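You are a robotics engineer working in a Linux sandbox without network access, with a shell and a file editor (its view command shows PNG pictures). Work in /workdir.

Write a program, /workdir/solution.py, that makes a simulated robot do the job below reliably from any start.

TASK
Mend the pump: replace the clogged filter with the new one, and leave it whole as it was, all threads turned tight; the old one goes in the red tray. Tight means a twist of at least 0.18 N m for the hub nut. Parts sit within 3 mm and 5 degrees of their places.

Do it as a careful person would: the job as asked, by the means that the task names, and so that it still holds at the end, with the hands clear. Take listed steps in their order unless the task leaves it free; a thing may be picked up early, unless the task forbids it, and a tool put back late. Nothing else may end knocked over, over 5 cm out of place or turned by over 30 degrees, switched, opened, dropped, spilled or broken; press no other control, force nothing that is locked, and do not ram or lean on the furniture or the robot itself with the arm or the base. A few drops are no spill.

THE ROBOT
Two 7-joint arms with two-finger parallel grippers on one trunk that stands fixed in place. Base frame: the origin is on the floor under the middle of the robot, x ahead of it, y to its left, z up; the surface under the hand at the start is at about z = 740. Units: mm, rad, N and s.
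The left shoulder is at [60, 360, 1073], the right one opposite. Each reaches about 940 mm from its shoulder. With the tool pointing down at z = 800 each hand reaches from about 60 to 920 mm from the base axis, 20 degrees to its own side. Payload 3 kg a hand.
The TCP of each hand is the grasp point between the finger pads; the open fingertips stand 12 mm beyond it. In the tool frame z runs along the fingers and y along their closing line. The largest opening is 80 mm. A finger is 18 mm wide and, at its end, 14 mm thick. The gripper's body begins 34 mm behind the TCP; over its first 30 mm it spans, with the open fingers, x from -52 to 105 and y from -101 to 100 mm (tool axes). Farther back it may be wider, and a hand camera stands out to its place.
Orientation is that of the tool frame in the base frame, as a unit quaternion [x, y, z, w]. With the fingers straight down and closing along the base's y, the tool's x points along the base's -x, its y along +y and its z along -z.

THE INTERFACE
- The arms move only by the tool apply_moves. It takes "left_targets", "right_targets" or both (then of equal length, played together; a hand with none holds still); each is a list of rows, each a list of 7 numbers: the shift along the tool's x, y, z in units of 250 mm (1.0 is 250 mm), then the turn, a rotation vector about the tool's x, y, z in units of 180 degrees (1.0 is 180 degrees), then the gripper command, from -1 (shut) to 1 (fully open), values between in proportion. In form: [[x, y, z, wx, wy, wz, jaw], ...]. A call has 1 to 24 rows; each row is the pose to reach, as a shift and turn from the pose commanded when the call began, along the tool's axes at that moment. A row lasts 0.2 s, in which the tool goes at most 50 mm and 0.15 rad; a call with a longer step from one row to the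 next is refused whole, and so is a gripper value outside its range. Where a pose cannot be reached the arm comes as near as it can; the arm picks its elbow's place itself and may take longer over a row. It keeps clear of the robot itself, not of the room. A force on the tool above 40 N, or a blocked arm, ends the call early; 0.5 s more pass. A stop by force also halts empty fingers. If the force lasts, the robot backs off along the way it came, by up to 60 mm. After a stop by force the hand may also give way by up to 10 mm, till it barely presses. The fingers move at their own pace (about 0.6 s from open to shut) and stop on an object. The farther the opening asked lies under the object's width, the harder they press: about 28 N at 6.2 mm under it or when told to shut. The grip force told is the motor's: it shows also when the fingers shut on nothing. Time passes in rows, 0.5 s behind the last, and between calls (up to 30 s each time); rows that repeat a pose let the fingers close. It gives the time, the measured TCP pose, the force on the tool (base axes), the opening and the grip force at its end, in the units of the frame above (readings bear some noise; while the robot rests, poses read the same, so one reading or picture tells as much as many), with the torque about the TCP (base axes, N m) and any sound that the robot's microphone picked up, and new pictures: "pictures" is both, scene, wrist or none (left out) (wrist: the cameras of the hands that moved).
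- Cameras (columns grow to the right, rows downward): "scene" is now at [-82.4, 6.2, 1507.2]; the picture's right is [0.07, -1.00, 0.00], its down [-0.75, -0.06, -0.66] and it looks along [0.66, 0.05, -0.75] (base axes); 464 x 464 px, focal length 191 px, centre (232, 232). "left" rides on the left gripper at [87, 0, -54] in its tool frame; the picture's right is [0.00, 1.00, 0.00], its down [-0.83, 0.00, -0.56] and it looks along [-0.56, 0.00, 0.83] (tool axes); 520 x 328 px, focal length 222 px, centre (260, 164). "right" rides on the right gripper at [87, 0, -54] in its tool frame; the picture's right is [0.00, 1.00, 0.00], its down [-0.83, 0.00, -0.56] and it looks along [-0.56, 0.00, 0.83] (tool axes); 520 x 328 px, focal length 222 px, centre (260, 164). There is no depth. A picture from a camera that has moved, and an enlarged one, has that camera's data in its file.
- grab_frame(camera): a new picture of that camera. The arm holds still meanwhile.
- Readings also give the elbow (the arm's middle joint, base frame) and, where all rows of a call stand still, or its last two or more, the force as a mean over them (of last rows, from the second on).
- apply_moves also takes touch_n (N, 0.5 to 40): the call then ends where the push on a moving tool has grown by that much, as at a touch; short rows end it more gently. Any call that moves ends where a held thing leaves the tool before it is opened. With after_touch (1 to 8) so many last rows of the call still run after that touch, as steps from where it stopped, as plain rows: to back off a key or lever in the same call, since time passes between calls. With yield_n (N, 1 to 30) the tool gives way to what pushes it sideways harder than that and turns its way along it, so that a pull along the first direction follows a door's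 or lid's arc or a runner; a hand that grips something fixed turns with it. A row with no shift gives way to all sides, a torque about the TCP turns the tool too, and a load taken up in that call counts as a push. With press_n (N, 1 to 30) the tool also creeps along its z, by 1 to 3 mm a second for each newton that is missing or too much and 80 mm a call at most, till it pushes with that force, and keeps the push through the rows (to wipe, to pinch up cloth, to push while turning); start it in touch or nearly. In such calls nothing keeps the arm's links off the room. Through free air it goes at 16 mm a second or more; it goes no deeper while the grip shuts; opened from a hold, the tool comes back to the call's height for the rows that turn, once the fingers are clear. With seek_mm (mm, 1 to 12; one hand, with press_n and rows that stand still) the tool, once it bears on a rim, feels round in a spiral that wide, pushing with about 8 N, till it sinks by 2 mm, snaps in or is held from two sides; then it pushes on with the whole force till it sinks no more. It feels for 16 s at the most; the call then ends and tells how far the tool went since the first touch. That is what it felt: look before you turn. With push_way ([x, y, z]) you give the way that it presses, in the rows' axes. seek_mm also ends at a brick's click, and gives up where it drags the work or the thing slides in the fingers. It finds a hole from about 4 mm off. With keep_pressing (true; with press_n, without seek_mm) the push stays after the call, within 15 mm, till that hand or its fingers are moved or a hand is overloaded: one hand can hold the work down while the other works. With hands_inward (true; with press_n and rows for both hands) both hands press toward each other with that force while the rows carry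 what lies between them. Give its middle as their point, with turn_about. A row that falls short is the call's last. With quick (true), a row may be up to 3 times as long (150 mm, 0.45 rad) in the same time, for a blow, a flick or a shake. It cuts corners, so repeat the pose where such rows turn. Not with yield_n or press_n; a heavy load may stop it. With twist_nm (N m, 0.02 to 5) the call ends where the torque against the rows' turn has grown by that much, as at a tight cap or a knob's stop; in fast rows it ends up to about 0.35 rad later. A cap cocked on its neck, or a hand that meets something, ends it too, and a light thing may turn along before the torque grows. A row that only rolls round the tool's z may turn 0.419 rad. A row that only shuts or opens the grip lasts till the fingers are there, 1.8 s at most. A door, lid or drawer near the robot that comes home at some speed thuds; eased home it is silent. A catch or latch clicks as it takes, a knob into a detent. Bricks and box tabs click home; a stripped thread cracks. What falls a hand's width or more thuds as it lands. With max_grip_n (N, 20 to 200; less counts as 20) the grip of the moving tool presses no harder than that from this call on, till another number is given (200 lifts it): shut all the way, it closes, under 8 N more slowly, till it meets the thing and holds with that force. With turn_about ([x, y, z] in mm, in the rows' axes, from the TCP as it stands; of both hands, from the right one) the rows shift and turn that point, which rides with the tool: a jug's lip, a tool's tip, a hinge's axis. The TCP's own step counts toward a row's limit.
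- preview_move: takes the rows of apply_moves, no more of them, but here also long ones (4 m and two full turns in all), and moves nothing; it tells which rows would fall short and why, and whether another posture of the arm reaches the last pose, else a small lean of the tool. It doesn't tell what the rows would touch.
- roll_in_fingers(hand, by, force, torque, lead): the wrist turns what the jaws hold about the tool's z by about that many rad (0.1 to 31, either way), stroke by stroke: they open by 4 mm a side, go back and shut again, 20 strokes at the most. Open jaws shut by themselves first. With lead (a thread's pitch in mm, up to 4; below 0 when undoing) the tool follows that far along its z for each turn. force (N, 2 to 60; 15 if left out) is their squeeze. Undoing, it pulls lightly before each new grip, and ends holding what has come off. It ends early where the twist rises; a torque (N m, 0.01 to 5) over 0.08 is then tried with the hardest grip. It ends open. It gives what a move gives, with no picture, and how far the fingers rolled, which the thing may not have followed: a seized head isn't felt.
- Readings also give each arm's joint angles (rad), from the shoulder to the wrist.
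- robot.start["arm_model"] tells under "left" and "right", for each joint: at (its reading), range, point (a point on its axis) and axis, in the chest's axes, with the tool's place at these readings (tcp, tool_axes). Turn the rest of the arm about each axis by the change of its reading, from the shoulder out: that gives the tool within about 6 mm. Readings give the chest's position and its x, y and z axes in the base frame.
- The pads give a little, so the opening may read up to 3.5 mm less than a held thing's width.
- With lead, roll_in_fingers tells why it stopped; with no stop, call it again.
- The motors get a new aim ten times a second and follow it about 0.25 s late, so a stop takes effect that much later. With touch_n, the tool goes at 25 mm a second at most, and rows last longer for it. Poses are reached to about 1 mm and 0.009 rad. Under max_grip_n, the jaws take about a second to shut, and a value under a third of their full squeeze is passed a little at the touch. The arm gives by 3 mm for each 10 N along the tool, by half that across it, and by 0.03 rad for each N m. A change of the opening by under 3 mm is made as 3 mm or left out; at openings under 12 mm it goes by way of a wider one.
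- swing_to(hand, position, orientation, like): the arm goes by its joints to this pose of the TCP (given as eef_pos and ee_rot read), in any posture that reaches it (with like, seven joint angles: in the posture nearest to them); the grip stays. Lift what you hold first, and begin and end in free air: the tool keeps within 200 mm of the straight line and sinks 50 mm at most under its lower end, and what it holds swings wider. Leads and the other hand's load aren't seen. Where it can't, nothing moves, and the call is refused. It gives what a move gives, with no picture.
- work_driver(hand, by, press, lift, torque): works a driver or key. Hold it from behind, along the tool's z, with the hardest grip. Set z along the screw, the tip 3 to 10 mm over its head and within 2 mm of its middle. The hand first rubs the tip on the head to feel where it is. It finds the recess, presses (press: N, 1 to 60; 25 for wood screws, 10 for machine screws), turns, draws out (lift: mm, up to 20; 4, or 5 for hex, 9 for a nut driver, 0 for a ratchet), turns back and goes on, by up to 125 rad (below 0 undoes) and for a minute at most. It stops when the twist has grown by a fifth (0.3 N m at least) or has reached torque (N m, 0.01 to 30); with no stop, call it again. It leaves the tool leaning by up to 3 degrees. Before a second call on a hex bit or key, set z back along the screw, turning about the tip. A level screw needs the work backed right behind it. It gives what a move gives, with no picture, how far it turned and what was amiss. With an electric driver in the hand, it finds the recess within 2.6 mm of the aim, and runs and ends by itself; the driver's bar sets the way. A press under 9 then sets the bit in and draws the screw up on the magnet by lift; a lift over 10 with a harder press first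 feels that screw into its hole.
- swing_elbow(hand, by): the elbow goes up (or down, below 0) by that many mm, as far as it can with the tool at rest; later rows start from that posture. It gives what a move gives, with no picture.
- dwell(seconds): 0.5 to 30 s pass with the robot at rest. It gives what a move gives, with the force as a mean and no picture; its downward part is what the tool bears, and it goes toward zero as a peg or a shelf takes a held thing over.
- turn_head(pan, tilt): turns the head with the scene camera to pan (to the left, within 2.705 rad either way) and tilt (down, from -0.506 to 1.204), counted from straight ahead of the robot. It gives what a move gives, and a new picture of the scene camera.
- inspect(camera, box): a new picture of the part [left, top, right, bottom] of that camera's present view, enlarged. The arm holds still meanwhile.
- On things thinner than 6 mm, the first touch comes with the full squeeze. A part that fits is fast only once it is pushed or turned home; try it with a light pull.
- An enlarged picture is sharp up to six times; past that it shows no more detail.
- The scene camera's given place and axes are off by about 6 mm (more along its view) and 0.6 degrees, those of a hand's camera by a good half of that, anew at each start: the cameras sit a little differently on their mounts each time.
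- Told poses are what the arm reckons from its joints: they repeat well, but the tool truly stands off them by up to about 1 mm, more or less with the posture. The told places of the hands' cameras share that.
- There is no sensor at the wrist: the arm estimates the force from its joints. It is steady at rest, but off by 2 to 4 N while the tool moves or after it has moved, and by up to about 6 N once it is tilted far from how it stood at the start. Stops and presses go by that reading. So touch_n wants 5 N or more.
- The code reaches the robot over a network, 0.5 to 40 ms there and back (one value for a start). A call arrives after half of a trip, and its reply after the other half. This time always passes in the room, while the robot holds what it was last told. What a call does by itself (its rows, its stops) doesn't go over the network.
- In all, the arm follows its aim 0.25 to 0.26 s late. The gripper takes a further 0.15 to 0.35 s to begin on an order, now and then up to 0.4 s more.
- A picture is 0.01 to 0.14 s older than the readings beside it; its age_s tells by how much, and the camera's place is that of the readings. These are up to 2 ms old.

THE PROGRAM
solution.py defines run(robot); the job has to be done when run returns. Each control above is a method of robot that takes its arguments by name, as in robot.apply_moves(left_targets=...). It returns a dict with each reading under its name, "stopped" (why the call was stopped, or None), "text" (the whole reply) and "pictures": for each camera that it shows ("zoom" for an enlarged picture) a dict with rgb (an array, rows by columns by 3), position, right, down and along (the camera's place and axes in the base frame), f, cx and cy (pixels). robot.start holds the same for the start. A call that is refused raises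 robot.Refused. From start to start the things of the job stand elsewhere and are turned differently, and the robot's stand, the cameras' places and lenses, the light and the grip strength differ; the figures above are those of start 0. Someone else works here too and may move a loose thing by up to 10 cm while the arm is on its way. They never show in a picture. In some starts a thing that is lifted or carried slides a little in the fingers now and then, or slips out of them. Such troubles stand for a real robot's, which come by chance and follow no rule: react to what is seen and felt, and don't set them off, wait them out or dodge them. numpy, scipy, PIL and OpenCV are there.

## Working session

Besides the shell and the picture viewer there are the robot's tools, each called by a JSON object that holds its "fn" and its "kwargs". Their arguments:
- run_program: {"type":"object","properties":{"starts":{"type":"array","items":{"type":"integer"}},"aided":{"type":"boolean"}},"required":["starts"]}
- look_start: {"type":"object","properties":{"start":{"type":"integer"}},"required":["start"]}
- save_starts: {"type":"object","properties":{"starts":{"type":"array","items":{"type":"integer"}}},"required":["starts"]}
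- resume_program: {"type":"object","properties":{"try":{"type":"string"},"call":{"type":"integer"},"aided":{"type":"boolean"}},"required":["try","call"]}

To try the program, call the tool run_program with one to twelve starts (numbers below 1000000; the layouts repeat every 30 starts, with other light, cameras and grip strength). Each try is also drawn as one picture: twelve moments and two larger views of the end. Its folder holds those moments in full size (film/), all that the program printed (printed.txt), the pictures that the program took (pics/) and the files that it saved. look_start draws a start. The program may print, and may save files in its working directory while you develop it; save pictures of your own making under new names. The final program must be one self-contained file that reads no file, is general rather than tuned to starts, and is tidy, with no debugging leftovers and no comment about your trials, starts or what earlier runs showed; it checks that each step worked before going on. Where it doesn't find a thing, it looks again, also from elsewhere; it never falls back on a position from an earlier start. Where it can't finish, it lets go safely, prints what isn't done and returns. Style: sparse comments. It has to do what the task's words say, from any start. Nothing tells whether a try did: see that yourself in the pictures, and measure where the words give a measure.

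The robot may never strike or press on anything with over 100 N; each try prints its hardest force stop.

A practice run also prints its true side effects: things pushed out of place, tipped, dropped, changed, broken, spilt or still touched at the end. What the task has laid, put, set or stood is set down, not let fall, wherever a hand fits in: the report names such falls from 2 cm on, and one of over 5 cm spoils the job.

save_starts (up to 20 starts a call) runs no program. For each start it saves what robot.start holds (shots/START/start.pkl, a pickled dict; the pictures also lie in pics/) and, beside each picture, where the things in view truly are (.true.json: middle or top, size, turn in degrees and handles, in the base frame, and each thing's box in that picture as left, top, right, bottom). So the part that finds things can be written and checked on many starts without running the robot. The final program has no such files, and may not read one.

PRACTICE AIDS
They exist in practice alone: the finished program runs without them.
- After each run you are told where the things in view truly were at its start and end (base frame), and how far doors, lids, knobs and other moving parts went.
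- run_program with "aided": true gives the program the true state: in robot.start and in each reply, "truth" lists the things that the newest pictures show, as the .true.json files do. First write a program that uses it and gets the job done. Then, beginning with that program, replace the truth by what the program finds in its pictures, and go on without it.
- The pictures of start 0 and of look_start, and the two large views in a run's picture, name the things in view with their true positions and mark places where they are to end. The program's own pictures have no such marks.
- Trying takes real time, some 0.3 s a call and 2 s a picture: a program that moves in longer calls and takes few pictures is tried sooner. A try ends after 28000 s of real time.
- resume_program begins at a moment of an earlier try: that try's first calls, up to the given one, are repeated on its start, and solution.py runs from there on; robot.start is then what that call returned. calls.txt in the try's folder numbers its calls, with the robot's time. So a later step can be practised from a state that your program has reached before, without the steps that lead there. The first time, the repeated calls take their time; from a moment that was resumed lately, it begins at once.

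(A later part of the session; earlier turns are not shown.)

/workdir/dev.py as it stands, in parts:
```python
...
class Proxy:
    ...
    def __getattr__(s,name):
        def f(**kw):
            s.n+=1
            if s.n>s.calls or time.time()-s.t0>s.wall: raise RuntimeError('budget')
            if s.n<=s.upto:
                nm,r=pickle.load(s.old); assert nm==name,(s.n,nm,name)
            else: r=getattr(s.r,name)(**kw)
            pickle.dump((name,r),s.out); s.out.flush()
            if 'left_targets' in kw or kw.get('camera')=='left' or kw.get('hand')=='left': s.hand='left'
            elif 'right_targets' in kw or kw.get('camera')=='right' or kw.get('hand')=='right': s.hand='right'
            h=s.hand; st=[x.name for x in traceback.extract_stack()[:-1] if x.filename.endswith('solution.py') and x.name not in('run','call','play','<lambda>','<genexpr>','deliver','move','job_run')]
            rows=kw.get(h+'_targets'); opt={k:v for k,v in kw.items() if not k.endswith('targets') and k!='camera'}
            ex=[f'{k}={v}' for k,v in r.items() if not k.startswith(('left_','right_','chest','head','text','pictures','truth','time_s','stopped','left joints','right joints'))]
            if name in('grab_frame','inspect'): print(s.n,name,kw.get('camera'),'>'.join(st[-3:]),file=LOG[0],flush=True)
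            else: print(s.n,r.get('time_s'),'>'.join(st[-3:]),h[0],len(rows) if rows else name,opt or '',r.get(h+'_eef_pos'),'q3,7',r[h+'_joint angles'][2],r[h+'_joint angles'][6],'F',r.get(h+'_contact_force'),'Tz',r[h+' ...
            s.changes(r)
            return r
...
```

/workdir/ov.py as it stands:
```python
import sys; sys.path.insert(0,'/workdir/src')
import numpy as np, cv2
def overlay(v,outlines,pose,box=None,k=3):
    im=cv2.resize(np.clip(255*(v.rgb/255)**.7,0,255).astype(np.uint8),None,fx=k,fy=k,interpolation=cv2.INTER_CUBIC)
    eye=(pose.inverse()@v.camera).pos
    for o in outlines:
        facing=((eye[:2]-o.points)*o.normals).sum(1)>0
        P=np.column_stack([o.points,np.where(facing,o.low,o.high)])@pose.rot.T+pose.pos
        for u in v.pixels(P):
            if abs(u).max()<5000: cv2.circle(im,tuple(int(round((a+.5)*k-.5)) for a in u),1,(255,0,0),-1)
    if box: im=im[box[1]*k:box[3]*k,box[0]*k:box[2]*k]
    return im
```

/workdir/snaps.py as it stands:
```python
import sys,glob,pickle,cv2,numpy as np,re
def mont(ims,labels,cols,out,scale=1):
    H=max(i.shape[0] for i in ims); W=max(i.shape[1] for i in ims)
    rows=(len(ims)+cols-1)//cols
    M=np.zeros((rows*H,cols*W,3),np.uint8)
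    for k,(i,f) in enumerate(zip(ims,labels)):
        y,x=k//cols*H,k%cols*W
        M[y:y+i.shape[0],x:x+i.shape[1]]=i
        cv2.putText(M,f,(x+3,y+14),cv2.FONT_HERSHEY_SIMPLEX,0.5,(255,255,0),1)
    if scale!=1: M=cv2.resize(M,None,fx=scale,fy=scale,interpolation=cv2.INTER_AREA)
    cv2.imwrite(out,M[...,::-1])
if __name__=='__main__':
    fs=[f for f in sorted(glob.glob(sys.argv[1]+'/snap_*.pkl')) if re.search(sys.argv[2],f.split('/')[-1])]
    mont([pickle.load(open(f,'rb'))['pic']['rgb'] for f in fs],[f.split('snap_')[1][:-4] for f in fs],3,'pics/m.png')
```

```bash
cd /workdir; cat src/c_job.py
```

```text
PALM = 34.0
ANY_TURN = 0.01
TIGHT = 0.18
STROKE = 4.8
LEAD = PITCH * STROKE / (2 * np.pi)


class Job:
    def __init__(self, robot):
        self.rig = Rig(robot)
        self.left, self.right = Hand(self.rig, "left"), Hand(self.rig, "right")
        self.places = {}
        self.blades = None

    def steps(self):
        return [("find the pump", self.survey),
                ("take the hub nut off", self.remove_nut),
                ("take the spray arm off", self.remove_arm),
                ("put the clogged filter in the red tray", self.remove_filter),
                ("fit the new filter", self.fit_filter),
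                ("put the spray arm back", self.fit_arm),
                ("screw the hub nut on tight", self.fit_nut),
                ("take the hands clear", self.right.rest)]

    # Looking

    def vantages(self, hand, near, hints):
        """Takes the hand to ever wider viewpoints; yields the view, the point aimed at and the reach round it."""
        def aims():
            if near is not None:
                yield near, 900, 60
                yield near, 1000, 170
            for hint in hints():
                yield hint, 960, 130
            for x, y in ((550, 0), (550, 300), (400, 150), (700, 150), (400, 400), (700, 400), (400, -100)):
                yield np.array([x, y * hand.sign, 0.0]), 1040, 200

        for aim, z, reach in aims():
            hand.travel(hand.over(aim - (reach - 60) * 0.5 * heading(hand.bearing(aim)), z))
            yield hand.look(), aim, reach

    def identify(self, hand, view, part, guess, loose):
        if part is not PUMP and hand.at_spindle(guess):
            pose = on_spindle(view, part, upright(at_height(hand.pump.pos, guess.pos[2])))
            if pose:
                return pose
        return recognise(view, part, guess, loose)

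    def find(self, hand, part, near, feet, loose=False):
        def hints():
            middle = np.array([560.0, 100.0 * hand.sign])
            return [guess.pos for guess in spot(self.rig.overview(), part, middle, 480, feet[0], 3)]

        for view, aim, reach in self.vantages(hand, near, hints):
            for foot in feet:
                for guess in spot(view, part, aim, reach, foot):
                    pose = self.identify(hand, view, part, guess, loose or not hand.mount.any())
                    if pose:
                        return pose
        raise Trouble(f"the {part.name} is not to be found")

    def find_tray(self, hand, near):
        def hints():
            hint = spot_tray(self.rig.overview(), np.array([560.0, -250.0]), 450)
            return [] if hint is None else [hint]

        for view, aim, reach in self.vantages(hand, near, hints):
            tray = spot_tray(view, aim, reach + 60)
            if tray is not None:
                return tray
        raise Trouble("the red tray is not to be found")

    def calibrate(self, hand, near):
        """Measures the pump and the hand camera's mount together, from several sides of the gasket."""
        for _ in range(3):
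            near = self.find(hand, PUMP, near, [TABLE + GASKET_HEIGHT]).pos
            middle, views = hand.wrist_middle(near), []
            for roll, height, back, pitch in ((-1.6, 170, 0, 0), (-0.8, 110, 70, 0), (0, 95, 0, 0),
                                              (0.8, 150, -30, -0.3), (1.6, 100, 0, 0)):
                yaw = middle + roll * -hand.sign
                pose = upright(at_height(near, TABLE + GASKET_HEIGHT + height), yaw)
                hand.travel(pose.nudged(np.array([-back, 0, 0, 0, pitch, 0])))
                views.append(hand.look())
            guess = upright(at_height(near, TABLE + GASKET_HEIGHT))
            pump, change, _ = fit(views, PUMP.outlines, guess, (10, 10, 1.5, 0, 0, 0),
                                  (3, 3, 4, 0.007, 0.007, 0.007), (8, 6, 4, 2.5, 1.5))
            for view in views:
                view.camera = view.camera.nudged(change)
            checks = [recognise(view, PUMP, pump, least=0.4) for view in views]
            note("calibrate", hand.side, pump.pos, change * [1, 1, 1, 100, 100, 100], [c and round(flat_distance(c.pos, pump.pos), 2) for c in checks])
            if all(check and flat_distance(check.pos, pump.pos) < 1.5 for check in checks):
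                hand.mount, hand.pump = hand.mount + change, pump
                return views
        raise Trouble("the pump cannot be measured")

    def watch_pump(self, hand, view):
        """Measures the pump anew. Tells whether it still stands where it stood."""
        before = hand.pump
        hand.pump = recognise(view, PUMP, before, least=0.25)
        note("pump", hand.pump and hand.pump.pos)
        if hand.pump is None:
            hand.pump = before
            hand.pump = self.find(hand, PUMP, before.pos, [before.pos[2]])
            return False
        return flat_distance(hand.pump.pos, before.pos) < 4

    def look_at_pump(self, hand, yaw):
        for _ in range(4):
            hand.travel(hand.pump.raised(95).turned_to(yaw))
            view = hand.look()
            if self.watch_pump(hand, view):
                return view
        raise Trouble("the pump does not stand still")

    def watch_load(self, hand, view):
        """Measures the part in the fingers anew. Tells whether it sits as it sat."""
        before = hand.held
        hand.held = in_fingers(view, hand.part, hand.pose, before) or before
        note("load", hand.held.pos, np.degrees(rotvec(hand.held.rot)), hand.held is before)
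        return hand.held is before

    # Handling

    def grip(self, hand, part, pose):
        """Grips a part that lies at this pose. Tells whether it sits well in the fingers."""
        hold = part.hold
        if hand.at_spindle(pose):
            hold = max(hold, hand.pump.pos[2] + STUD_TOP - PALM + 1.5 - pose.pos[2])
        grasp = hand.easiest(pose.along(hold), np.pi if part is ARM else ANY_TURN)
        hand.set_gap(part.width + 22)
        hand.travel(grasp.along(part.height - hold + 18))
        hand.feel(grasp)
        held = hand.pose.inverse() @ pose
        held.pos[1] = 0
        if np.linalg.norm(hand.pose.pos - grasp.pos) < 3.5 and hand.shut(part):
            hand.held = held if hand.at_spindle(pose) else in_fingers(hand.look(), part, hand.pose, held)
            note("grip", part.name, held.pos, hand.held and (hand.held.pos, np.degrees(rotvec(hand.held.rot))))
            if hand.held and np.linalg.norm(hand.held.pos - held.pos) < 4:
                hand.part = part
                return True
        self.let_go(hand, part)
        return False

    def let_go(self, hand, part):
        hand.open(part.width + 16)
        hand.go(hand.pose.along(45))

    def pick(self, hand, part, pose, loose=False):
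        """Takes hold of a part that was last seen at this pose."""
        for _ in range(6):
            hand.set_gap(part.width + 22)
            above = hand.easiest(upright(pose.pos, pose.yaw), np.pi if part is ARM else ANY_TURN)
            if not hand.at_spindle(pose):
                hand.travel(above.raised(hand.clear_height - pose.pos[2]))
                hand.unwind()
            hand.travel(above.raised(part.height + 50))
            seen = self.identify(hand, hand.look(), part, pose, loose)
            note("pick", part.name, pose.pos, seen and (seen.pos, round(np.degrees(seen.tilt), 1), round(np.degrees(seen.yaw), 1)))
            if seen is None:
                pose, loose = self.find_astray(hand, part, pose.pos), True
                continue
            if part is ARM:
                seen = seen.turned_to(pose.yaw + wrap(seen.yaw - pose.yaw, np.pi))
            if flat_distance(seen.pos, pose.pos) < 10 and self.grip(hand, part, seen):
                return
            pose = seen
        raise Trouble(f"the {part.name} cannot be gripped")

    def pick_off_pump(self, hand, part, foot, yaw):
        self.look_at_pump(hand, hand.easiest(hand.pump.turned_to(yaw), np.pi).yaw)
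        seat = hand.pump.raised(foot).turned_to(yaw)
        if not self.grip(hand, part, seat):
            self.look_at_pump(hand, hand.pose.yaw)
            self.pick(hand, part, hand.pump.raised(foot).turned_to(yaw))

    def find_astray(self, hand, part, near):
        hand.set_gap(80)
        return self.find(hand, part, near, TABLE + np.arange(3.0, 130.0, 14.0), True)

    def deliver(self, hand, action):
        """Lifts the gripped part and takes it where it belongs, fetching it again if it slips."""
        part = hand.part
        for _ in range(5):
            try:
                self.lift(hand)
                return action()
            except Slip:
                note("SLIP", part.name, hand.pose.pos)
                self.pick(hand, part, self.find_astray(hand, part, hand.pose.pos), True)
        raise Trouble(f"the {part.name} keeps slipping")

    def lift(self, hand):
        if hand.at_spindle(hand.load):
            hand.go(hand.pose.raised(max(hand.pump.pos[2] + STUD_TOP + 12 - hand.load.pos[2], 5)), 6.0)
        else:
            hand.go(hand.pose.raised(20), 8.0)

    def carry(self, hand, goal):
        """Takes the part in the fingers to this pose, as far as its turn about its bore matters."""
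        tool = goal @ hand.held.inverse()
        if hand.part is not ARM:
            period = hand.part.period or ANY_TURN
            tool = goal.turned_to(goal.yaw + hand.easiest(tool, period).yaw - tool.yaw) @ hand.held.inverse()
        hand.travel(tool)

    def lower(self, hand, foot, force=7.0):
        """Lowers the part till it touches, at most a little past this height. Gives what is still missing."""
        hand.feel(hand.pose.raised(foot - 2.5 - hand.load.pos[2]), force)
        return hand.load.pos[2] - foot

    def set_down(self, hand, goal):
        """Tells whether the part found level ground at this pose; if not, it stays in the fingers."""
        part = hand.part
        self.carry(hand, goal.raised(30))
        if not self.watch_load(hand, hand.look()):
            self.carry(hand, goal.raised(30))
        if self.lower(hand, goal.pos[2]) > 5:
            hand.go(hand.pose.raised(30))
            return False
        self.places[part] = hand.load
        self.let_go(hand, part)
        return True

    def free_place(self, hand, length, taken):
        for _ in range(2):
            place = free_place(self.rig.overview(), hand.pump.pos, hand.shoulder, length, taken)
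            if place:
                return place
            hand.travel(upright((520, 430 * hand.sign, 1040)))
        raise Trouble("there is no free place on the table")

    def park(self, hand, place):
        part, taken = hand.part, []
        for _ in range(3):
            if part is ARM:
                place = hand.easiest(place @ hand.held.inverse(), np.pi) @ hand.held
            if self.set_down(hand, place):
                seen = recognise(hand.look(), part, self.places[part])
                note("parked", part.name, self.places[part].pos, seen and seen.pos)
                hand.unwind()
                return
            taken.append(place.pos)
            place = self.free_place(hand, 280 * (part is ARM), taken)
        raise Trouble(f"the {part.name} cannot be set down")

    def thread_on(self, hand, yaw, ledge):
        """Lowers the part's bore over the spindle, past the ledge at this height over the gasket."""
        for _ in range(4):
            self.carry(hand, hand.pump.raised(STUD_TOP + 14).turned_to(yaw))
            view = hand.look()
            self.watch_load(hand, view)
            if not self.watch_pump(hand, view):
                continue
            self.carry(hand, hand.pump.raised(STUD_TOP + 6).turned_to(yaw))
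            foot = hand.pump.pos[2] + ledge - 5
            if self.lower(hand, foot) > 3:
                note("seek", hand.load.pos)
                hand.play(hand.still(3), press_n=9, seek_mm=3)
            note("threaded", hand.load.pos)
            if hand.load.pos[2] - foot < 3:
                return
            self.lift(hand)
        raise Trouble(f"the {hand.part.name} does not go onto the spindle")

    # The nut

    def at_nut(self, hand, foot, roll):
        return hand.pump.raised(foot + NUT.hold).turned_to(hand.wrist_middle(hand.pump.pos) + roll)

    def reach_nut(self, hand, foot, roll):
        hand.set_gap(NUT.width + 16)
        self.look_at_pump(hand, self.at_nut(hand, foot, roll).yaw)
        hand.go(self.at_nut(hand, foot + 22, roll))
        hand.feel(self.at_nut(hand, foot, roll))

    def grip_nut(self, hand, foot, roll):
        """Takes a new grip on the nut on its stud, with the wrist at this roll from its middle."""
        back = roll - wrap(hand.pose.yaw - hand.wrist_middle(hand.pump.pos))
        if abs(back) > 0.15:
            hand.open(NUT.width + 13)
            hand.roll(back)
        for _ in range(3):
            hand.play([hand.row(self.at_nut(hand, foot, roll))])
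            if hand.shut(NUT):
                return
            self.let_go(hand, NUT)
            self.reach_nut(hand, foot, roll)
        raise Trouble("the hub nut cannot be gripped")

    def unscrew(self, hand):
        foot = SHOULDER
        self.reach_nut(hand, foot, -STROKE / 2)
        for stroke in range(14):
            self.grip_nut(hand, foot, -STROKE / 2)
            hand.roll(STROKE, LEAD)
            foot = min(foot + LEAD, THREAD_START)
            if stroke >= 5:
                start = hand.pose
                hand.move(start.raised(2.8), 2.0)
                note("pull", stroke, hand.pose.pos[2] - start.pos[2], hand.reading("contact_force"))
                if hand.pose.pos[2] - start.pos[2] > 1.8 and hand.move(start.raised(6), 1.5, touch_n=7):
                    hand.part, hand.held = NUT, upright(-NUT.hold * UP)
                    return
        raise Trouble("the hub nut does not come off")

    def screw_on(self, hand):
        """Runs the nut down in long strokes, slowly where its seat is near, and tightens it."""
        foot, unloaded = THREAD_START, []
        for _ in range(16):
            self.grip_nut(hand, foot, STROKE / 2)
            unloaded.append(hand.twist)
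            if foot - SHOULDER > LEAD:
                free = hand.roll(-STROKE, -LEAD, twist_nm=0.3)
            else:
                free = all(hand.roll(-STROKE / 2, 0, 0.13, twist_nm=0.2) for _ in range(2))
            foot = max(foot - LEAD, SHOULDER)
            if free:
                unloaded.append(hand.twist)
            elif self.tighten(hand, foot, np.median(unloaded)):
                return
        raise Trouble("the hub nut does not get tight")

    def tighten(self, hand, foot, unloaded):
        """Turns on in small steps till the twist is well over what counts as tight."""
        self.grip_nut(hand, foot, 0.7)
        twists, firm = [0.0], 0
        for step in range(32):
            hand.roll(-0.04)
            twists.append(hand.twist - unloaded)
            note("twist", step, round(twists[-1], 2), round(unloaded, 2), hand.gap)
            twist = np.mean(twists[-2:])
            firm += twist > 1.4 * TIGHT
            if twist > 2 * TIGHT or firm >= 8:
                return True
            if step >= 15 and not firm:
                break
        return False

    # The steps

    def survey(self):
        self.left.rest()
        self.right.rest()
        hand = self.right
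        views = self.calibrate(hand, None)
        seat = with_blades(views[0], hand.pump.raised(COLLAR_TOP))
        self.blades = fit(views, ARM.outlines[:1], seat, (0, 0, 0, 0, 0, 0.1))[0].yaw
        note("blades", np.degrees(self.blades))

    def remove_nut(self):
        hand = self.right
        overview = self.rig.overview()
        arm = free_place(overview, hand.pump.pos, hand.shoulder, 280, [])
        taken = [arm.pos + k * heading(arm.yaw) for k in range(-140, 141, 35)] if arm else []
        place = free_place(overview, hand.pump.pos, hand.shoulder, 0, taken) or self.free_place(hand, 0, [])
        self.unscrew(hand)
        self.deliver(hand, lambda: self.park(hand, place))

    def remove_arm(self):
        hand = self.right
        place = self.free_place(hand, 280, [self.places[NUT].pos])
        self.pick_off_pump(hand, ARM, COLLAR_TOP, self.blades)
        self.deliver(hand, lambda: self.park(hand, place))

    def remove_filter(self):
        hand = self.right
        tray = self.find_tray(hand, None)
        hand.unwind()
        self.pick_off_pump(hand, OLD, FILTER_SEAT, hand.bearing(hand.pump.pos))

        def into_tray():
            near = tray
            for _ in range(4):
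                near, before = self.find_tray(hand, near), near
                if flat_distance(near, before) < 25 and self.set_down(hand, upright(near).raised(4)):
                    return
            raise Trouble("the clogged filter does not go into the tray")

        self.deliver(hand, into_tray)
        view = hand.look()
        note("tray", tray, self.places[OLD].pos, spot_tray(view, tray, 100), (recognise(view, OLD, self.places[OLD], True) or upright((0, 0, 0))).pos)
        hand.rest()
        hand.unwind()

    def fit_filter(self):
        hand = self.left
        self.calibrate(hand, self.right.pump.pos)
        self.pick(hand, NEW, self.find(hand, NEW, None, [TABLE + 8], True), True)

        def onto_spindle():
            self.thread_on(hand, self.blades, COLLAR_TOP)
            lowest = hand.pump.pos[2] + STUD_TOP - PALM + 3
            for _ in range(2):
                hand.move(hand.pose.raised(lowest - hand.pose.pos[2]), 3.0, touch_n=30)
            note("pushed", hand.load.pos)
            top = hand.load.pos[2] + NEW.height
            hand.open(NEW.width + 12)
            return top

        top = self.deliver(hand, onto_spindle)
        yaw = hand.pose.yaw
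        hand.go(upright(at_height(hand.pump.pos, top + 17), yaw))
        hand.open(31)
        hand.play(hand.still(12), press_n=28)
        note("pressed", hand.pose.pos - hand.pump.pos)
        hand.go(hand.pose.raised(30))
        hand.set_gap(80)
        seen = on_spindle(self.look_at_pump(hand, yaw), NEW, hand.pump.raised(FILTER_SEAT))
        note("seated", seen and (seen.pos - hand.pump.pos, np.degrees(seen.tilt), np.degrees(wrap(seen.yaw - self.blades, np.pi / 3))))
        hand.rest()

    def fit_arm(self):
        hand = self.right
        self.pick(hand, ARM, self.places[ARM])

        def onto_spindle():
            yaw = hand.easiest(hand.pump.turned_to(self.blades) @ hand.held.inverse(), np.pi).yaw + hand.held.yaw
            self.thread_on(hand, yaw, SHOULDER)
            note("arm missing", self.lower(hand, hand.pump.pos[2] + COLLAR_TOP))
            self.let_go(hand, ARM)

        self.deliver(hand, onto_spindle)
        seen = on_spindle(hand.look(), ARM, hand.pump.raised(COLLAR_TOP))
        note("arm", seen and (seen.pos - hand.pump.pos, np.degrees(seen.tilt), np.degrees(wrap(seen.yaw - self.blades, np.pi))))

    def fit_nut(self):
        hand = self.right
        self.pick(hand, NUT, self.places[NUT])
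        self.deliver(hand, lambda: self.thread_on(hand, 0, STUD_TOP))
        note("nut missing", self.lower(hand, hand.pump.pos[2] + THREAD_START))
        hand.open(NUT.width + 13)
        self.screw_on(hand)
        self.let_go(hand, NUT)
        view = self.look_at_pump(hand, self.blades)
        seen = on_spindle(view, NUT, hand.pump.raised(SHOULDER))
        arm = fit([view], ARM.outlines[:1], with_blades(view, hand.pump.raised(COLLAR_TOP)), (0, 0, 0, 0, 0, 0.1))[0]
        note("nut", seen and seen.pos - hand.pump.pos, np.degrees(wrap(arm.yaw - self.blades, np.pi)))


def run(robot):
    job = Job(robot)
    steps = job.steps()
    for index, (_, step) in enumerate(steps):
        try:
            step()
        except (Trouble, Slip, robot.Refused) as trouble:
            print(f"Stopped: {trouble}. Not done: {'; '.join(name for name, _ in steps[index:])}.")
            return
    print("The pump is mended.")
```

```bash
cd /workdir; cat rep.py; ls runs; sed -i "s/'left joints','right joints'))/'left joints','right joints','stops so far'))/" dev.py; grep -n "stops so far" dev.py | cut -c1-50; for s in 1 4; do echo == $s; tail -n 25 runs/016_start$s/log.txt | cut -c1-220; done
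```

```text
import pickle,sys,numpy as np
def replies(run):
    out=[]
    with open(f'/workdir/runs/{run}/replies.pkl','rb') as f:
        while True:
            try: out.append(pickle.load(f))
            except EOFError: return out
sys.path.insert(0,'/workdir/src')
import a_vision
a_vision.note=lambda *a: None
from a_vision import *
from ov import overlay
from snaps import mont
np.set_printoptions(precision=2,suppress=True,linewidth=170)
def pic(R,i): return list(R[i][1]['pictures'].values())[0]
def view(R,i,m=np.zeros(6)):
    cam=list(R[i][1]['pictures'])[0]; cam='scene' if cam=='zoom' else cam
    return View(pic(R,i),np.array(m,float)*[1,1,1,.01,.01,.01],View(R[0][1]['pictures'][cam]).hue)
def tool(R,i,h): r=R[i][1]; return Pose(np.array(r[h+'_eef_pos'],float),Rotation.from_quat(r[h+'_ee_rot']).as_matrix()@DOWN)
002_start1
004_start0
005_start0
006_start0
007_start0
008_start0
009_start0
010_start0
011_start0
012_start0
013_start0
014_start0
015_start0
016_start1
016_start2
016_start3
016_start4
33:            ex=[f'{k}={v}' for k,v in r.items()
== 1
  TRUE O[535,-353,759] y-126 t0 f744
114 176.2 set_down>let_go>go r 2  [535.0, -353.0, 825.3] q3,7 -0.197 -0.391 F [-0.2, -1.3, -0.1] Tz -0.13 g 56.9 
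115 grab_frame right remove_filter>look
  # tray [ 536. -349.  740.] [ 535.15 -353.07  744.42] [ 537. -351.  740.] [ 536.03 -352.76  744.2 ]
116 177.4 rest>travel>go r 3  [534.5, -353.3, 889.3] q3,7 -0.237 -0.325 F [-0.3, -0.8, -0.7] Tz -0.06 g 79.6 
117 178.9 rest>travel>go r 5  [479.6, -399.7, 1039.7] q3,7 -0.251 -0.012 F [0.1, 0.1, 0.0] Tz -0.14 g 79.6 
118 181.8 vantages>travel>go l 12  [522.0, -50.1, 899.6] q3,7 0.255 0.103 F [-0.8, -0.1, 2.5] Tz 0.2 g 79.9 
119 grab_frame left find>vantages>look
120 183.8 calibrate>travel>go l 7  [528.2, -53.0, 971.9] q3,7 0.162 0.775 F [-0.7, 1.7, 1.5] Tz 0.02 g 79.9 
121 grab_frame left fit_filter>calibrate>look
122 185.8 calibrate>travel>go l 7  [479.3, -2.4, 910.5] q3,7 0.262 -0.012 F [-0.3, 0.3, -0.3] Tz 0.15 g 79.9 
123 grab_frame left fit_filter>calibrate>look
124 187.7 calibrate>travel>go l 7  [526.9, -52.6, 896.3] q3,7 0.358 -0.719 F [-1.3, 2.5, 2.6] Tz 0.12 g 79.9 
125 grab_frame left fit_filter>calibrate>look
126 190.0 calibrate>travel>go l 9  [505.6, -73.3, 951.1] q3,7 0.679 -1.698 F [-1.6, 1.6, -0.2] Tz -0.01 g 79.9 
127 grab_frame left fit_filter>calibrate>look
128 192.3 calibrate>travel>go l 9  [527.5, -51.9, 901.1] q3,7 0.63 -2.203 F [-1.4, 1.8, 1.1] Tz 0.21 g 79.9 
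129 grab_frame left fit_filter>calibrate>look
  # calibrate left [524.34 -51.35 800.64] [-0.   -2.82  0.35  0.77 -0.35  0.1 ] [0.25, 0.22, 0.07, 0.07, 0.03]
130 inspect scene aims>hints>overview
131 197.4 vantages>travel>go l 21  [501.1, 179.1, 959.9] q3,7 0.33 -0.012 F [0.4, -0.4, -1.2] Tz 0.01 g 79.9 
132 198.2 vantages>travel>go l 1  [502.2, 178.9, 960.0] q3,7 0.33 -0.016 F [0.7, -0.2, -0.7] Tz 0.03 g 79.9 
133 grab_frame left find>vantages>look
134 200.9 vantages>travel>go l 11  [839.7, 176.0, 961.2] q3,7 0.138 0.007 F [-2.2, 2.3, 4.2] Tz 0.28 g 79.9  left hand out of reach, approached as far as the arm can=row 8 (row 8: the arm is stretched; short by 21.0 mm a
  TRUE L[879,8,873] y-79 t0 f740
== 4
18 grab_frame right find>vantages>look
19 25.4 calibrate>travel>go r 7  [626.5, 86.1, 971.0] q3,7 0.08 0.752 F [-0.6, 1.5, 0.7] Tz -0.06 g 80.2 
20 grab_frame right survey>calibrate>look
21 27.3 calibrate>travel>go r 7  [574.8, 38.1, 910.8] q3,7 0.213 0.005 F [0.7, 0.6, -0.7] Tz -0.12 g 80.2 
22 grab_frame right survey>calibrate>look
23 29.2 calibrate>travel>go r 7  [627.6, 85.0, 895.4] q3,7 0.33 -0.73 F [-0.6, -0.1, -0.7] Tz -0.1 g 80.2 
24 grab_frame right survey>calibrate>look
25 31.6 calibrate>travel>go r 9  [605.8, 108.1, 951.4] q3,7 0.63 -1.595 F [0.5, 0.5, -0.2] Tz -0.13 g 80.2 
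26 grab_frame right survey>calibrate>look
27 33.9 calibrate>travel>go r 9  [626.9, 85.1, 901.2] q3,7 0.604 -2.213 F [0.6, 0.8, 1.0] Tz -0.01 g 80.2 
28 grab_frame right survey>calibrate>look
  # calibrate right [627.36  80.78 801.22] [-3.16 -1.44 -1.41  0.36  0.06  1.84] [0.27, 0.97, 4.64, 9.96, 7.9]
29 38.4 vantages>travel>go r 19  [626.9, 86.4, 900.1] q3,7 0.176 0.075 F [-0.2, 2.0, 0.1] Tz -0.11 g 80.2 
30 grab_frame right find>vantages>look
31 40.4 calibrate>travel>go r 7  [627.1, 85.4, 970.8] q3,7 0.059 0.757 F [0.0, 1.1, -0.5] Tz -0.15 g 80.2 
32 grab_frame right survey>calibrate>look
33 42.3 calibrate>travel>go r 7  [574.8, 38.2, 910.7] q3,7 0.195 -0.002 F [0.3, 1.2, 0.3] Tz 0.03 g 80.2 
34 grab_frame right survey>calibrate>look
35 44.3 calibrate>travel>go r 7  [627.5, 85.4, 895.5] q3,7 0.318 -0.738 F [0.2, 1.7, -0.9] Tz -0.06 g 80.2 
36 grab_frame right survey>calibrate>look
37 46.6 calibrate>travel>go r 9  [605.5, 107.5, 951.5] q3,7 0.616 -1.604 F [0.8, 1.2, 0.6] Tz 0.02 g 80.2 
38 grab_frame right survey>calibrate>look
39 48.9 calibrate>travel>go r 9  [627.1, 86.2, 900.5] q3,7 0.59 -2.218 F [-0.9, 0.8, 1.7] Tz -0.04 g 80.2 
40 grab_frame right survey>calibrate>look
  # calibrate right [628.7   81.06 800.48] [-3.03 -0.7   0.19  0.4  -0.07  2.39] [0.35, 0.97, 6.74, None, None]
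```

```bash
cd /workdir; cut -c1-190 runs/016_start3/log.txt | sed 's/ stops so far.*//' | awk 'NR<=140'
```

```text
  TRUE P[590,2,801] y-63 t0 f740 F[660,274,763] y97 t0 f748 A[582,19,838] y-63 t0 f828 N[582,19,857] y-63 t0 f847 O[582,19,809] y-63 t0 f794 B[616,297,744] y-88 t0 f740 T[590,-305,752] y-85 
1 1.9 rest>travel>go l 6  [479.3, 399.7, 1040.2] q3,7 -0.134 -0.047 F [0.4, -0.4, 0.4] Tz 0.08 g 80.2 
2 3.8 rest>travel>go r 7  [479.6, -400.8, 1040.0] q3,7 -0.113 -0.059 F [-3.0, -0.8, -1.1] Tz 0.13 g 80.2 
3 4.8 aims>hints>overview r turn_head {'pan': 0.0, 'tilt': 0.85} [479.8, -400.4, 1040.0] q3,7 -0.113 -0.059 F [-3.0, -0.7, -1.1] Tz 0.12 g 80.2 
4 inspect scene aims>hints>overview
5 7.9 vantages>travel>go r 11  [552.2, 3.4, 959.9] q3,7 0.248 0.068 F [-2.6, -1.9, -2.7] Tz 0.11 g 80.2 
  TRUE L[929,77,873] y-97 t0 f740
6 grab_frame right find>vantages>look
7 9.9 calibrate>travel>go r 7  [580.9, 20.4, 970.4] q3,7 0.143 0.771 F [-2.8, 0.1, -1.9] Tz 0.04 g 80.2 
8 grab_frame right survey>calibrate>look
9 11.8 calibrate>travel>go r 7  [527.8, -25.2, 911.9] q3,7 0.253 0.0 F [-0.6, 0.4, -0.1] Tz 0.13 g 80.2 
10 grab_frame right survey>calibrate>look
11 13.7 calibrate>travel>go r 7  [581.9, 19.9, 895.6] q3,7 0.351 -0.712 F [-1.2, -0.2, 1.1] Tz 0.15 g 80.2 
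12 grab_frame right survey>calibrate>look
13 16.1 calibrate>travel>go r 9  [561.5, 42.2, 951.6] q3,7 0.677 -1.667 F [-0.9, -0.2, -0.6] Tz 0.0 g 80.2 
14 grab_frame right survey>calibrate>look
15 18.4 calibrate>travel>go r 9  [581.2, 20.0, 900.7] q3,7 0.632 -2.19 F [-1.5, -0.6, -1.0] Tz 0.11 g 80.2 
16 grab_frame right survey>calibrate>look
  # calibrate right [581.1   18.12 801.93] [-0.86 -1.18 -0.66  0.01 -0.16 -0.56] [0.05, 0.09, 0.05, 0.08, 0.04]
  # blades 117.19818170866947
17 inspect scene remove_nut>overview
18 23.4 look_at_pump>travel>go r 21  [581.5, 18.3, 897.9] q3,7 0.131 0.482 F [-2.1, -1.9, -0.1] Tz 0.2 g 49.0 
19 25.7 look_at_pump>travel>go r 9  [581.0, 17.6, 896.9] q3,7 -0.056 1.504 F [-1.2, -1.1, -1.4] Tz 0.08 g 49.0 
20 grab_frame right reach_nut>look_at_pump>look
  # pump [581.26  18.15 801.93]
21 26.6 unscrew>reach_nut>go r 2  [581.4, 18.1, 884.3] q3,7 -0.056 1.508 F [-1.8, -1.5, -0.6] Tz 0.08 g 49.0 
22 28.5 unscrew>reach_nut>feel r 7 {'touch_n': 7.0} [581.4, 18.2, 861.6] q3,7 -0.054 1.506 F [-2.8, -2.0, -0.6] Tz 0.18 g 49.0 
23 29.3 remove_nut>unscrew>grip_nut r 1  [581.5, 18.2, 861.5] q3,7 -0.052 1.501 F [-2.2, -2.5, -1.2] Tz 0.18 g 49.0 
24 30.9 unscrew>grip_nut>shut r 1  [581.3, 18.5, 861.5] q3,7 -0.051 1.501 F [-1.5, -1.8, -0.9] Tz 0.1 g 31.5 
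  TRUE O[582,18,809] y-63 t0 f794
25 33.8 remove_nut>unscrew>roll r 12  [581.3, 18.9, 862.6] q3,7 0.792 -2.859 F [-1.0, -0.4, 0.3] Tz 0.12 g 31.5 
  TRUE N[582,19,858] y-149 t0 f848
26 34.7 unscrew>grip_nut>open r 1  [581.3, 18.9, 862.5] q3,7 0.791 -2.859 F [-0.8, 0.2, -0.2] Tz 0.09 g 46.4 
27 37.8 unscrew>grip_nut>roll r 13  [581.4, 18.7, 862.8] q3,7 -0.063 1.504 F [-0.9, -1.5, -0.8] Tz 0.08 g 46.4 
28 38.5 remove_nut>unscrew>grip_nut r 1  [580.9, 17.5, 862.6] q3,7 -0.061 1.491 F [-0.4, 0.3, -0.8] Tz 0.07 g 46.4 
29 40.2 unscrew>grip_nut>shut r 1  [581.2, 18.4, 862.7] q3,7 -0.061 1.494 F [-0.4, 0.8, -0.2] Tz 0.05 g 31.9 
  TRUE O[581,18,809] y-63 t0 f794
30 43.1 remove_nut>unscrew>roll r 12  [581.0, 18.4, 863.8] q3,7 0.787 -2.875 F [-2.1, -1.9, -0.5] Tz 0.18 g 31.9 
  TRUE N[582,19,859] y126 t0 f849
31 44.0 unscrew>grip_nut>open r 1  [581.2, 17.6, 863.6] q3,7 0.784 -2.873 F [-2.4, -1.4, 0.8] Tz 0.11 g 46.0 
32 47.1 unscrew>grip_nut>roll r 13  [580.7, 18.6, 864.3] q3,7 -0.073 1.515 F [-1.2, -1.0, 0.2] Tz 0.1 g 46.0 
33 47.8 remove_nut>unscrew>grip_nut r 1  [581.7, 17.4, 862.7] q3,7 -0.065 1.485 F [-1.4, -0.1, -1.3] Tz 0.1 g 46.0 
34 49.9 unscrew>grip_nut>shut r 1  [581.9, 17.7, 862.7] q3,7 -0.065 1.485 F [-1.2, -0.2, -1.1] Tz 0.07 g 31.9 
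  TRUE A[581,19,838] y-63 t0 f828
35 52.8 remove_nut>unscrew>roll r 12  [580.7, 17.7, 863.8] q3,7 0.785 -2.876 F [-4.5, -0.8, -2.1] Tz 0.1 g 31.9 
  TRUE A[581,18,838] y-63 t0 f828 N[582,19,860] y41 t0 f850 O[581,18,810] y-63 t0 f794
36 53.9 unscrew>grip_nut>open r 1  [581.9, 17.7, 865.0] q3,7 0.785 -2.876 F [-1.2, -0.4, -2.1] Tz 0.24 g 46.0 
  TRUE N[582,19,860] y42 t0 f850 O[581,18,809] y-63 t0 f794
37 57.0 unscrew>grip_nut>roll r 13  [580.9, 18.1, 864.7] q3,7 -0.07 1.496 F [-3.5, -0.9, 0.8] Tz 0.08 g 46.0 
38 57.7 remove_nut>unscrew>grip_nut r 1  [581.9, 17.5, 864.6] q3,7 -0.073 1.499 F [-3.1, -1.1, 0.3] Tz 0.12 g 46.0 
39 59.3 unscrew>grip_nut>shut r 1  [582.0, 17.7, 864.7] q3,7 -0.073 1.499 F [-3.5, -1.1, 0.7] Tz 0.16 g 31.9 
40 62.2 remove_nut>unscrew>roll r 12  [580.4, 17.7, 865.7] q3,7 0.782 -2.878 F [-3.8, -1.3, -0.5] Tz 0.03 g 31.9 
  TRUE N[582,19,860] y-43 t0 f851 O[581,18,810] y-63 t0 f794
41 63.4 unscrew>grip_nut>open r 1  [582.1, 17.6, 865.2] q3,7 0.778 -2.873 F [-0.4, -0.3, 0.1] Tz 0.16 g 46.0 
  TRUE O[581,18,809] y-63 t0 f794
42 66.5 unscrew>grip_nut>roll r 13  [582.1, 17.5, 865.1] q3,7 -0.075 1.503 F [-1.2, -0.3, -1.3] Tz 0.09 g 46.0 
43 67.2 remove_nut>unscrew>grip_nut r 1  [580.8, 18.0, 866.6] q3,7 -0.075 1.496 F [-1.7, -0.6, 0.0] Tz 0.04 g 46.0 
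44 68.3 unscrew>grip_nut>shut r 1  [581.3, 18.4, 866.6] q3,7 -0.075 1.496 F [0.5, 1.3, 0.1] Tz 0.09 g 31.9 
  TRUE N[581,19,860] y-43 t0 f851 O[581,18,810] y-63 t0 f794
45 71.2 remove_nut>unscrew>roll r 12  [580.8, 18.3, 867.0] q3,7 0.777 -2.878 F [-1.6, -1.5, 0.1] Tz 0.14 g 31.5 
  TRUE N[581,19,861] y-127 t0 f852 O[581,18,809] y-63 t0 f794
46 72.3 unscrew>grip_nut>open r 1  [580.8, 18.4, 867.1] q3,7 0.777 -2.878 F [-2.0, 0.0, 0.5] Tz 0.16 g 45.6 
47 75.5 unscrew>grip_nut>roll r 13  [580.8, 18.3, 867.1] q3,7 -0.077 1.504 F [-0.7, -1.7, -1.4] Tz 0.04 g 45.6 
48 76.2 remove_nut>unscrew>grip_nut r 1  [581.1, 18.4, 866.4] q3,7 -0.072 1.489 F [-0.4, -0.9, -0.8] Tz 0.08 g 45.6 
49 77.4 unscrew>grip_nut>shut r 1  [581.2, 18.5, 866.3] q3,7 -0.072 1.489 F [0.0, -0.7, -0.8] Tz 0.08 g 31.2 
50 80.3 remove_nut>unscrew>roll r 12  [581.3, 18.6, 867.1] q3,7 0.78 -2.882 F [-2.0, -0.5, -0.3] Tz 0.02 g 31.2 
  TRUE N[581,19,862] y148 t0 f853
51 81.4 remove_nut>unscrew r 3  [581.2, 18.6, 867.1] q3,7 0.78 -2.88 F [0.1, 0.8, -6.6] Tz 0.03 g 31.2 
  TRUE O[581,18,810] y-63 t0 f794
  # pull 5 0.0 [0.1, 0.8, -6.6]
52 82.9 unscrew>grip_nut>open r 1  [581.2, 18.6, 867.1] q3,7 0.78 -2.88 F [-1.9, -0.8, 0.1] Tz 0.0 g 46.4 
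  TRUE O[581,18,809] y-63 t0 f794
53 86.0 unscrew>grip_nut>roll r 13  [581.4, 18.2, 870.6] q3,7 -0.072 1.506 F [-2.2, 0.7, -0.5] Tz 0.11 g 46.4 
54 86.8 remove_nut>unscrew>grip_nut r 1  [581.2, 18.6, 867.7] q3,7 -0.07 1.494 F [-2.2, -0.5, 0.0] Tz 0.09 g 46.4 
55 88.4 unscrew>grip_nut>shut r 1  [581.0, 18.6, 867.6] q3,7 -0.07 1.496 F [-2.0, -0.5, 0.1] Tz 0.06 g 30.4 
56 91.3 remove_nut>unscrew>roll r 12  [581.0, 18.5, 868.6] q3,7 0.784 -2.883 F [-0.8, -1.2, -0.7] Tz 0.19 g 30.0 
  TRUE N[581,19,863] y65 t0 f854
57 92.4 remove_nut>unscrew r 3  [581.0, 18.5, 868.6] q3,7 0.782 -2.882 F [0.0, -0.5, -8.7] Tz 0.18 g 30.0 
  TRUE O[581,18,810] y-63 t0 f794
  # pull 6 0.0 [0.0, -0.5, -8.7]
58 94.2 unscrew>grip_nut>open r 1  [581.1, 18.5, 868.6] q3,7 0.782 -2.882 F [-0.8, -1.4, -0.5] Tz 0.17 g 46.0 
  TRUE O[581,18,809] y-63 t0 f794
59 97.3 unscrew>grip_nut>roll r 13  [581.2, 18.3, 871.4] q3,7 -0.065 1.499 F [-2.5, -0.2, -2.0] Tz 0.08 g 46.0 
60 98.0 remove_nut>unscrew>grip_nut r 1  [581.2, 17.4, 868.8] q3,7 -0.068 1.503 F [-1.6, -0.1, -1.6] Tz 0.1 g 46.0 
61 99.6 unscrew>grip_nut>shut r 1  [581.6, 17.6, 868.5] q3,7 -0.065 1.497 F [-1.2, 0.5, -2.0] Tz 0.16 g 30.0 
  TRUE N[581,19,863] y63 t0 f854 O[581,18,810] y-63 t0 f794
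62 102.5 remove_nut>unscrew>roll r 12  [580.8, 17.9, 869.6] q3,7 0.78 -2.876 F [-3.1, -2.3, -0.5] Tz 0.07 g 30.0 
  TRUE N[582,19,864] y-23 t1 f855
63 103.6 remove_nut>unscrew r 3  [580.9, 18.0, 872.0] q3,7 0.784 -2.88 F [-3.2, -1.3, -1.7] Tz 0.12 g 30.0 
  TRUE N[582,19,867] y-22 t1 f857
  # pull 7 2.3999999999999773 [-3.2, -1.3, -1.7]
64 105.0 remove_nut>unscrew r 4 {'touch_n': 7} [581.1, 17.8, 875.4] q3,7 0.787 -2.88 F [-1.0, -1.3, -1.5] Tz 0.08 g 30.0 
  TRUE N[582,18,870] y-23 t0 f861 O[581,18,809] y-63 t0 f794
65 106.3 remove_nut>lift>go r 4  [581.2, 17.6, 889.2] q3,7 0.805 -2.892 F [-2.4, -0.8, 0.0] Tz -0.03 g 30.0 
  TRUE N[582,18,884] y-23 t0 f874
66 111.0 carry>travel>go r 21  [468.9, -327.0, 889.7] q3,7 0.487 -0.935 F [-0.9, -0.1, 1.2] Tz 0.07 g 30.0 
  TRUE N[469,-328,885] y169 t0 f875
67 112.9 carry>travel>go r 7  [436.1, -425.9, 890.6] q3,7 0.389 -0.386 F [-1.3, -0.8, -1.4] Tz 0.12 g 30.0 
  TRUE N[435,-426,885] y121 t0 f876
68 114.2 carry>travel>go r 4  [437.8, -426.2, 784.1] q3,7 0.257 -0.005 F [-3.1, 0.9, -0.4] Tz 0.12 g 30.0 
  TRUE N[437,-426,779] y121 t0 f769
69 grab_frame right park>set_down>look
  # load [ -0.  -0. -14.] [0. 0. 0.] True
70 116.8 set_down>lower>feel r 10 {'touch_n': 7.0} [437.6, -425.9, 754.9] q3,7 0.124 0.07 F [-2.8, -0.9, -0.7] Tz 0.09 g 30.0 stopped in row 10 (right hand): the force on the tool change
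  TRUE N[437,-426,750] y121 t0 f740
71 117.7 set_down>lower>feel r 2 {'touch_n': 7.0} [437.8, -426.0, 754.7] q3,7 0.119 0.073 F [-2.9, -1.8, 0.4] Tz 0.13 g 30.0 stopped in row 2 (right hand): the force on the tool changed
72 118.8 set_down>let_go>open r 1  [437.8, -425.9, 754.6] q3,7 0.119 0.073 F [-2.9, -1.7, 0.2] Tz 0.13 g 49.0 
  TRUE N[437,-426,749] y121 t0 f740
73 120.0 set_down>let_go>go r 3  [437.6, -426.1, 799.5] q3,7 0.332 -0.063 F [-0.8, -0.2, -0.9] Tz 0.05 g 49.0 
74 grab_frame right remove_nut>park>look
  # parked hub nut [ 437.8 -426.   740.7] [ 436.47 -426.22  740.7 ]
75 inspect scene remove_arm>free_place>overview
76 121.2 look_at_pump>travel>go r 3  [438.2, -426.0, 888.6] q3,7 0.524 -0.407 F [-0.2, -1.7, -1.1] Tz 0.05 g 49.0 
77 124.7 look_at_pump>travel>go r 15  [580.6, 17.7, 896.9] q3,7 0.752 -1.077 F [-3.8, -0.9, -0.2] Tz -0.03 g 49.0 
78 grab_frame right pick_off_pump>look_at_pump>look
  # pump [581.06  18.03 801.93]
79 126.1 grip>travel>go r 2  [580.7, 18.8, 865.5] q3,7 0.714 -1.052 F [-0.5, 0.5, -0.6] Tz 0.09 g 63.8 
80 128.0 pick_off_pump>grip>feel r 7 {'touch_n': 7.0} [581.6, 17.8, 842.7] q3,7 0.682 -1.04 F [-2.6, 0.8, -1.5] Tz 0.06 g 63.8 
81 129.9 pick_off_pump>grip>shut r 1  [581.6, 17.8, 842.7] q3,7 0.682 -1.04 F [-2.4, 0.8, -1.5] Tz 0.06 g 41.4 
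  TRUE A[582,19,838] y-63 t0 f828
  # grip spray arm [  0.46   0.   -13.77] (array([  0.46,   0.  , -13.77]), array([ 0.  ,  0.  , -0.03]))
82 132.2 remove_arm>lift>go r 9  [581.6, 17.4, 888.7] q3,7 0.735 -1.075 F [-0.5, -2.2, -0.7] Tz 0.08 g 41.4 
  TRUE A[582,18,884] y-63 t0 f874 O[581,18,810] y-63 t0 f794
83 134.2 carry>travel>go r 7  [337.1, -85.5, 890.1] q3,7 1.063 -1.051 F [-1.5, 0.4, -0.2] Tz 0.09 g 41.4 
  TRUE A[337,-84,885] y-90 t1 f874
84 135.8 carry>travel>go r 4  [336.1, -86.2, 783.4] q3,7 0.583 -0.199 F [-1.5, 1.0, -2.8] Tz 0.17 g 41.4 
  TRUE A[336,-85,778] y-90 t0 f768
85 grab_frame right park>set_down>look
  # load [  0.46   0.   -13.77] [ 0.    0.   -0.03] True
86 138.3 set_down>lower>feel r 10 {'touch_n': 7.0} [336.6, -86.2, 754.6] q3,7 0.426 -0.063 F [-1.5, -1.3, -1.9] Tz 0.14 g 41.4 stopped in row 10 (right hand): the force on the tool change
  TRUE A[337,-85,750] y-90 t0 f740
87 139.3 set_down>lower>feel r 2 {'touch_n': 7.0} [336.6, -86.1, 754.6] q3,7 0.424 -0.065 F [-1.7, -1.6, 0.4] Tz 0.19 g 41.4 stopped in row 2 (right hand): the force on the tool changed
88 140.4 set_down>let_go>open r 1  [336.6, -86.1, 754.6] q3,7 0.426 -0.065 F [-1.2, -0.9, -1.0] Tz 0.19 g 57.4 
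89 141.6 set_down>let_go>go r 3  [336.4, -86.2, 799.9] q3,7 0.682 -0.29 F [-1.0, -1.3, -1.8] Tz 0.07 g 57.4 
90 grab_frame right remove_arm>park>look
  # parked spray arm [336.6  -85.61 740.83] [336.39 -85.37 740.83]
91 143.5 park>unwind>go r 7  [335.9, -86.4, 950.1] q3,7 0.904 -0.36 F [-1.3, -1.6, -1.0] Tz 0.2 g 57.4 
92 145.7 remove_arm>park>unwind r swing_to {'hand': 'right', 'position': [335.9, -86.4, 950.1], 'orientation': [-0.381, 0.925, 0.0, 0.003], 'like': [0.78121256454655, 0.22202568342135962, 0.
  # unwind [-0.056, 0.286, 0.682, 2.7, -0.691, 0.279, -0.29] [0.764, -0.283, 0.021, 2.731, 0.0, 0.689, 0.002]
93 inspect scene aims>hints>overview
```

```bash
cd /workdir; ls runs/016_start3 runs/016_start3/film | head -40; cut -c1-190 runs/016_start3/log.txt | sed 's/ stops so far.*//' | grep -v TRUE | awk 'NR>200' | cut -c1-170 | grep -E "#|tighten|pressed|twist_nm" | head -90
```

```text
runs/016_start3:
calls.txt
film
film.png
log.txt
pics
printed.txt
replies.pkl
solution.py

runs/016_start3/film:
00_0s.png
01_23s.png
02_40s.png
03_66s.png
04_88s.png
05_111s.png
06_132s.png
07_164s.png
08_206s.png
09_255s.png
10_300s.png
11_372s.png
  # threaded [580.73  17.84 840.23]
  # arm missing -0.09763075776345431
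  # spindle spray arm [580.75  17.94 828.6 ] [1.  0.4]
  # arm (array([-0.06, -0.01, 26.66]), np.float64(0.22277085527798463), np.float64(-0.11253989549848527))
  # unwind [0.391, -0.145, -0.599, 2.768, -0.168, 0.503, -0.187] [-0.229, -0.29, 0.059, 2.737, 0.026, 0.696, -0.016]
  # pick hub nut [ 437.8 -426.   740.7] (array([ 436.5 , -426.14,  740.7 ]), np.float64(0.0), np.float64(7.3))
  # grip hub nut [ -0.67   0.   -13.5 ] (array([ -0.67,   0.  , -13.5 ]), array([-0.12, -0.11,  0.11]))
  # load [ -0.67   0.   -13.5 ] [-0.12 -0.11  0.11] True
  # pump [580.69  18.   801.93]
  # threaded [580.51  17.92 856.31]
  # nut missing -0.1266685716518623
197 277.1 fit_nut>screw_on>roll r 12 {'twist_nm': 0.3} [580.7, 18.0, 868.2] q3,7 0.016 1.55 F [-0.9, -0.6, -1.1] Tz 0.02 g 31.5 
202 286.4 fit_nut>screw_on>roll r 12 {'twist_nm': 0.3} [580.5, 18.5, 866.5] q3,7 0.019 1.55 F [-2.1, 1.8, -1.8] Tz 0.04 g 30.0 
207 295.9 fit_nut>screw_on>roll r 12 {'twist_nm': 0.3} [580.7, 18.1, 866.5] q3,7 0.023 1.553 F [-1.5, -0.4, -0.7] Tz -0.05 g 30.0 
212 306.2 fit_nut>screw_on>roll r 12 {'twist_nm': 0.3} [580.7, 18.2, 866.0] q3,7 0.005 1.538 F [-1.7, -0.6, -0.5] Tz 0.26 g 30.0 
217 316.2 fit_nut>screw_on>roll r 12 {'twist_nm': 0.3} [580.9, 18.1, 864.9] q3,7 0.009 1.541 F [-0.5, -0.3, 1.3] Tz 0.24 g 30.0 
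222 329.4 fit_nut>screw_on>roll r 12 {'twist_nm': 0.3} [580.6, 18.6, 864.5] q3,7 0.019 1.543 F [-0.9, 2.7, -0.9] Tz 0.05 g 30.0 
227 338.7 fit_nut>screw_on>roll r 12 {'twist_nm': 0.3} [580.5, 18.8, 863.6] q3,7 0.023 1.557 F [-4.6, 0.5, -0.6] Tz 0.12 g 30.0 
232 349.1 fit_nut>screw_on>roll r 19 {'twist_nm': 0.2} [580.7, 18.4, 861.6] q3,7 0.445 -0.63 F [0.4, 2.9, -0.2] Tz 0.15 g 30.0 
233 353.4 fit_nut>screw_on>roll r 19 {'twist_nm': 0.2} [581.1, 18.0, 860.8] q3,7 0.031 1.389 F [-0.9, 1.2, -0.7] Tz -0.17 g 30.0 stopped in row 19 (right hand): the torqu
234 354.5 tighten>grip_nut>open r 1  [581.0, 18.3, 861.2] q3,7 0.03 1.388 F [-2.5, 0.3, -0.5] Tz 0.09 g 46.4 
235 356.8 tighten>grip_nut>roll r 8  [580.9, 18.3, 861.9] q3,7 0.56 -1.302 F [-0.1, -0.3, -0.5] Tz 0.08 g 46.4 
236 357.5 screw_on>tighten>grip_nut r 1  [581.0, 18.3, 861.8] q3,7 0.552 -1.279 F [0.5, 0.4, -0.3] Tz 0.09 g 46.4 
237 359.1 tighten>grip_nut>shut r 1  [580.9, 18.2, 861.8] q3,7 0.552 -1.279 F [0.0, -0.2, 0.3] Tz 0.1 g 31.5 
238 359.8 screw_on>tighten>roll r 1  [580.9, 18.2, 861.8] q3,7 0.546 -1.248 F [0.5, 0.2, -0.8] Tz 0.2 g 31.5 
  # twist 0 0.1 0.1 31.5
239 360.5 screw_on>tighten>roll r 1  [580.9, 18.2, 861.8] q3,7 0.539 -1.213 F [-0.6, -0.3, -1.0] Tz 0.26 g 31.5 
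  # twist 1 0.16 0.1 31.5
240 361.2 screw_on>tighten>roll r 1  [580.9, 18.2, 861.8] q3,7 0.532 -1.176 F [-0.7, 0.6, -0.8] Tz 0.29 g 31.5 
  # twist 2 0.19 0.1 31.5
241 361.9 screw_on>tighten>roll r 1  [581.0, 18.2, 861.8] q3,7 0.525 -1.141 F [-1.6, -1.3, 0.0] Tz 0.33 g 31.5 
  # twist 3 0.23 0.1 31.5
242 362.7 screw_on>tighten>roll r 1  [581.0, 18.2, 861.8] q3,7 0.518 -1.107 F [-0.2, -0.4, -0.4] Tz 0.36 g 31.5 
  # twist 4 0.26 0.1 31.5
243 363.4 screw_on>tighten>roll r 1  [581.0, 18.2, 861.8] q3,7 0.511 -1.073 F [2.0, 0.2, -1.5] Tz 0.31 g 31.5 
  # twist 5 0.21 0.1 31.5
244 364.1 screw_on>tighten>roll r 1  [581.0, 18.2, 861.8] q3,7 0.506 -1.044 F [0.0, 0.0, -1.6] Tz 0.6 g 31.5 
  # twist 6 0.5 0.1 31.5
245 364.8 screw_on>tighten>roll r 1  [581.0, 18.2, 861.8] q3,7 0.497 -1.004 F [0.5, 0.0, -0.2] Tz 0.43 g 31.5 
  # twist 7 0.33 0.1 31.5
  # pump [580.55  17.64 801.93]
  # spindle hub nut [580.62  17.64 847.94] [0.67]
  # nut [ 0.07  0.   46.01] -0.6401510459845079
```

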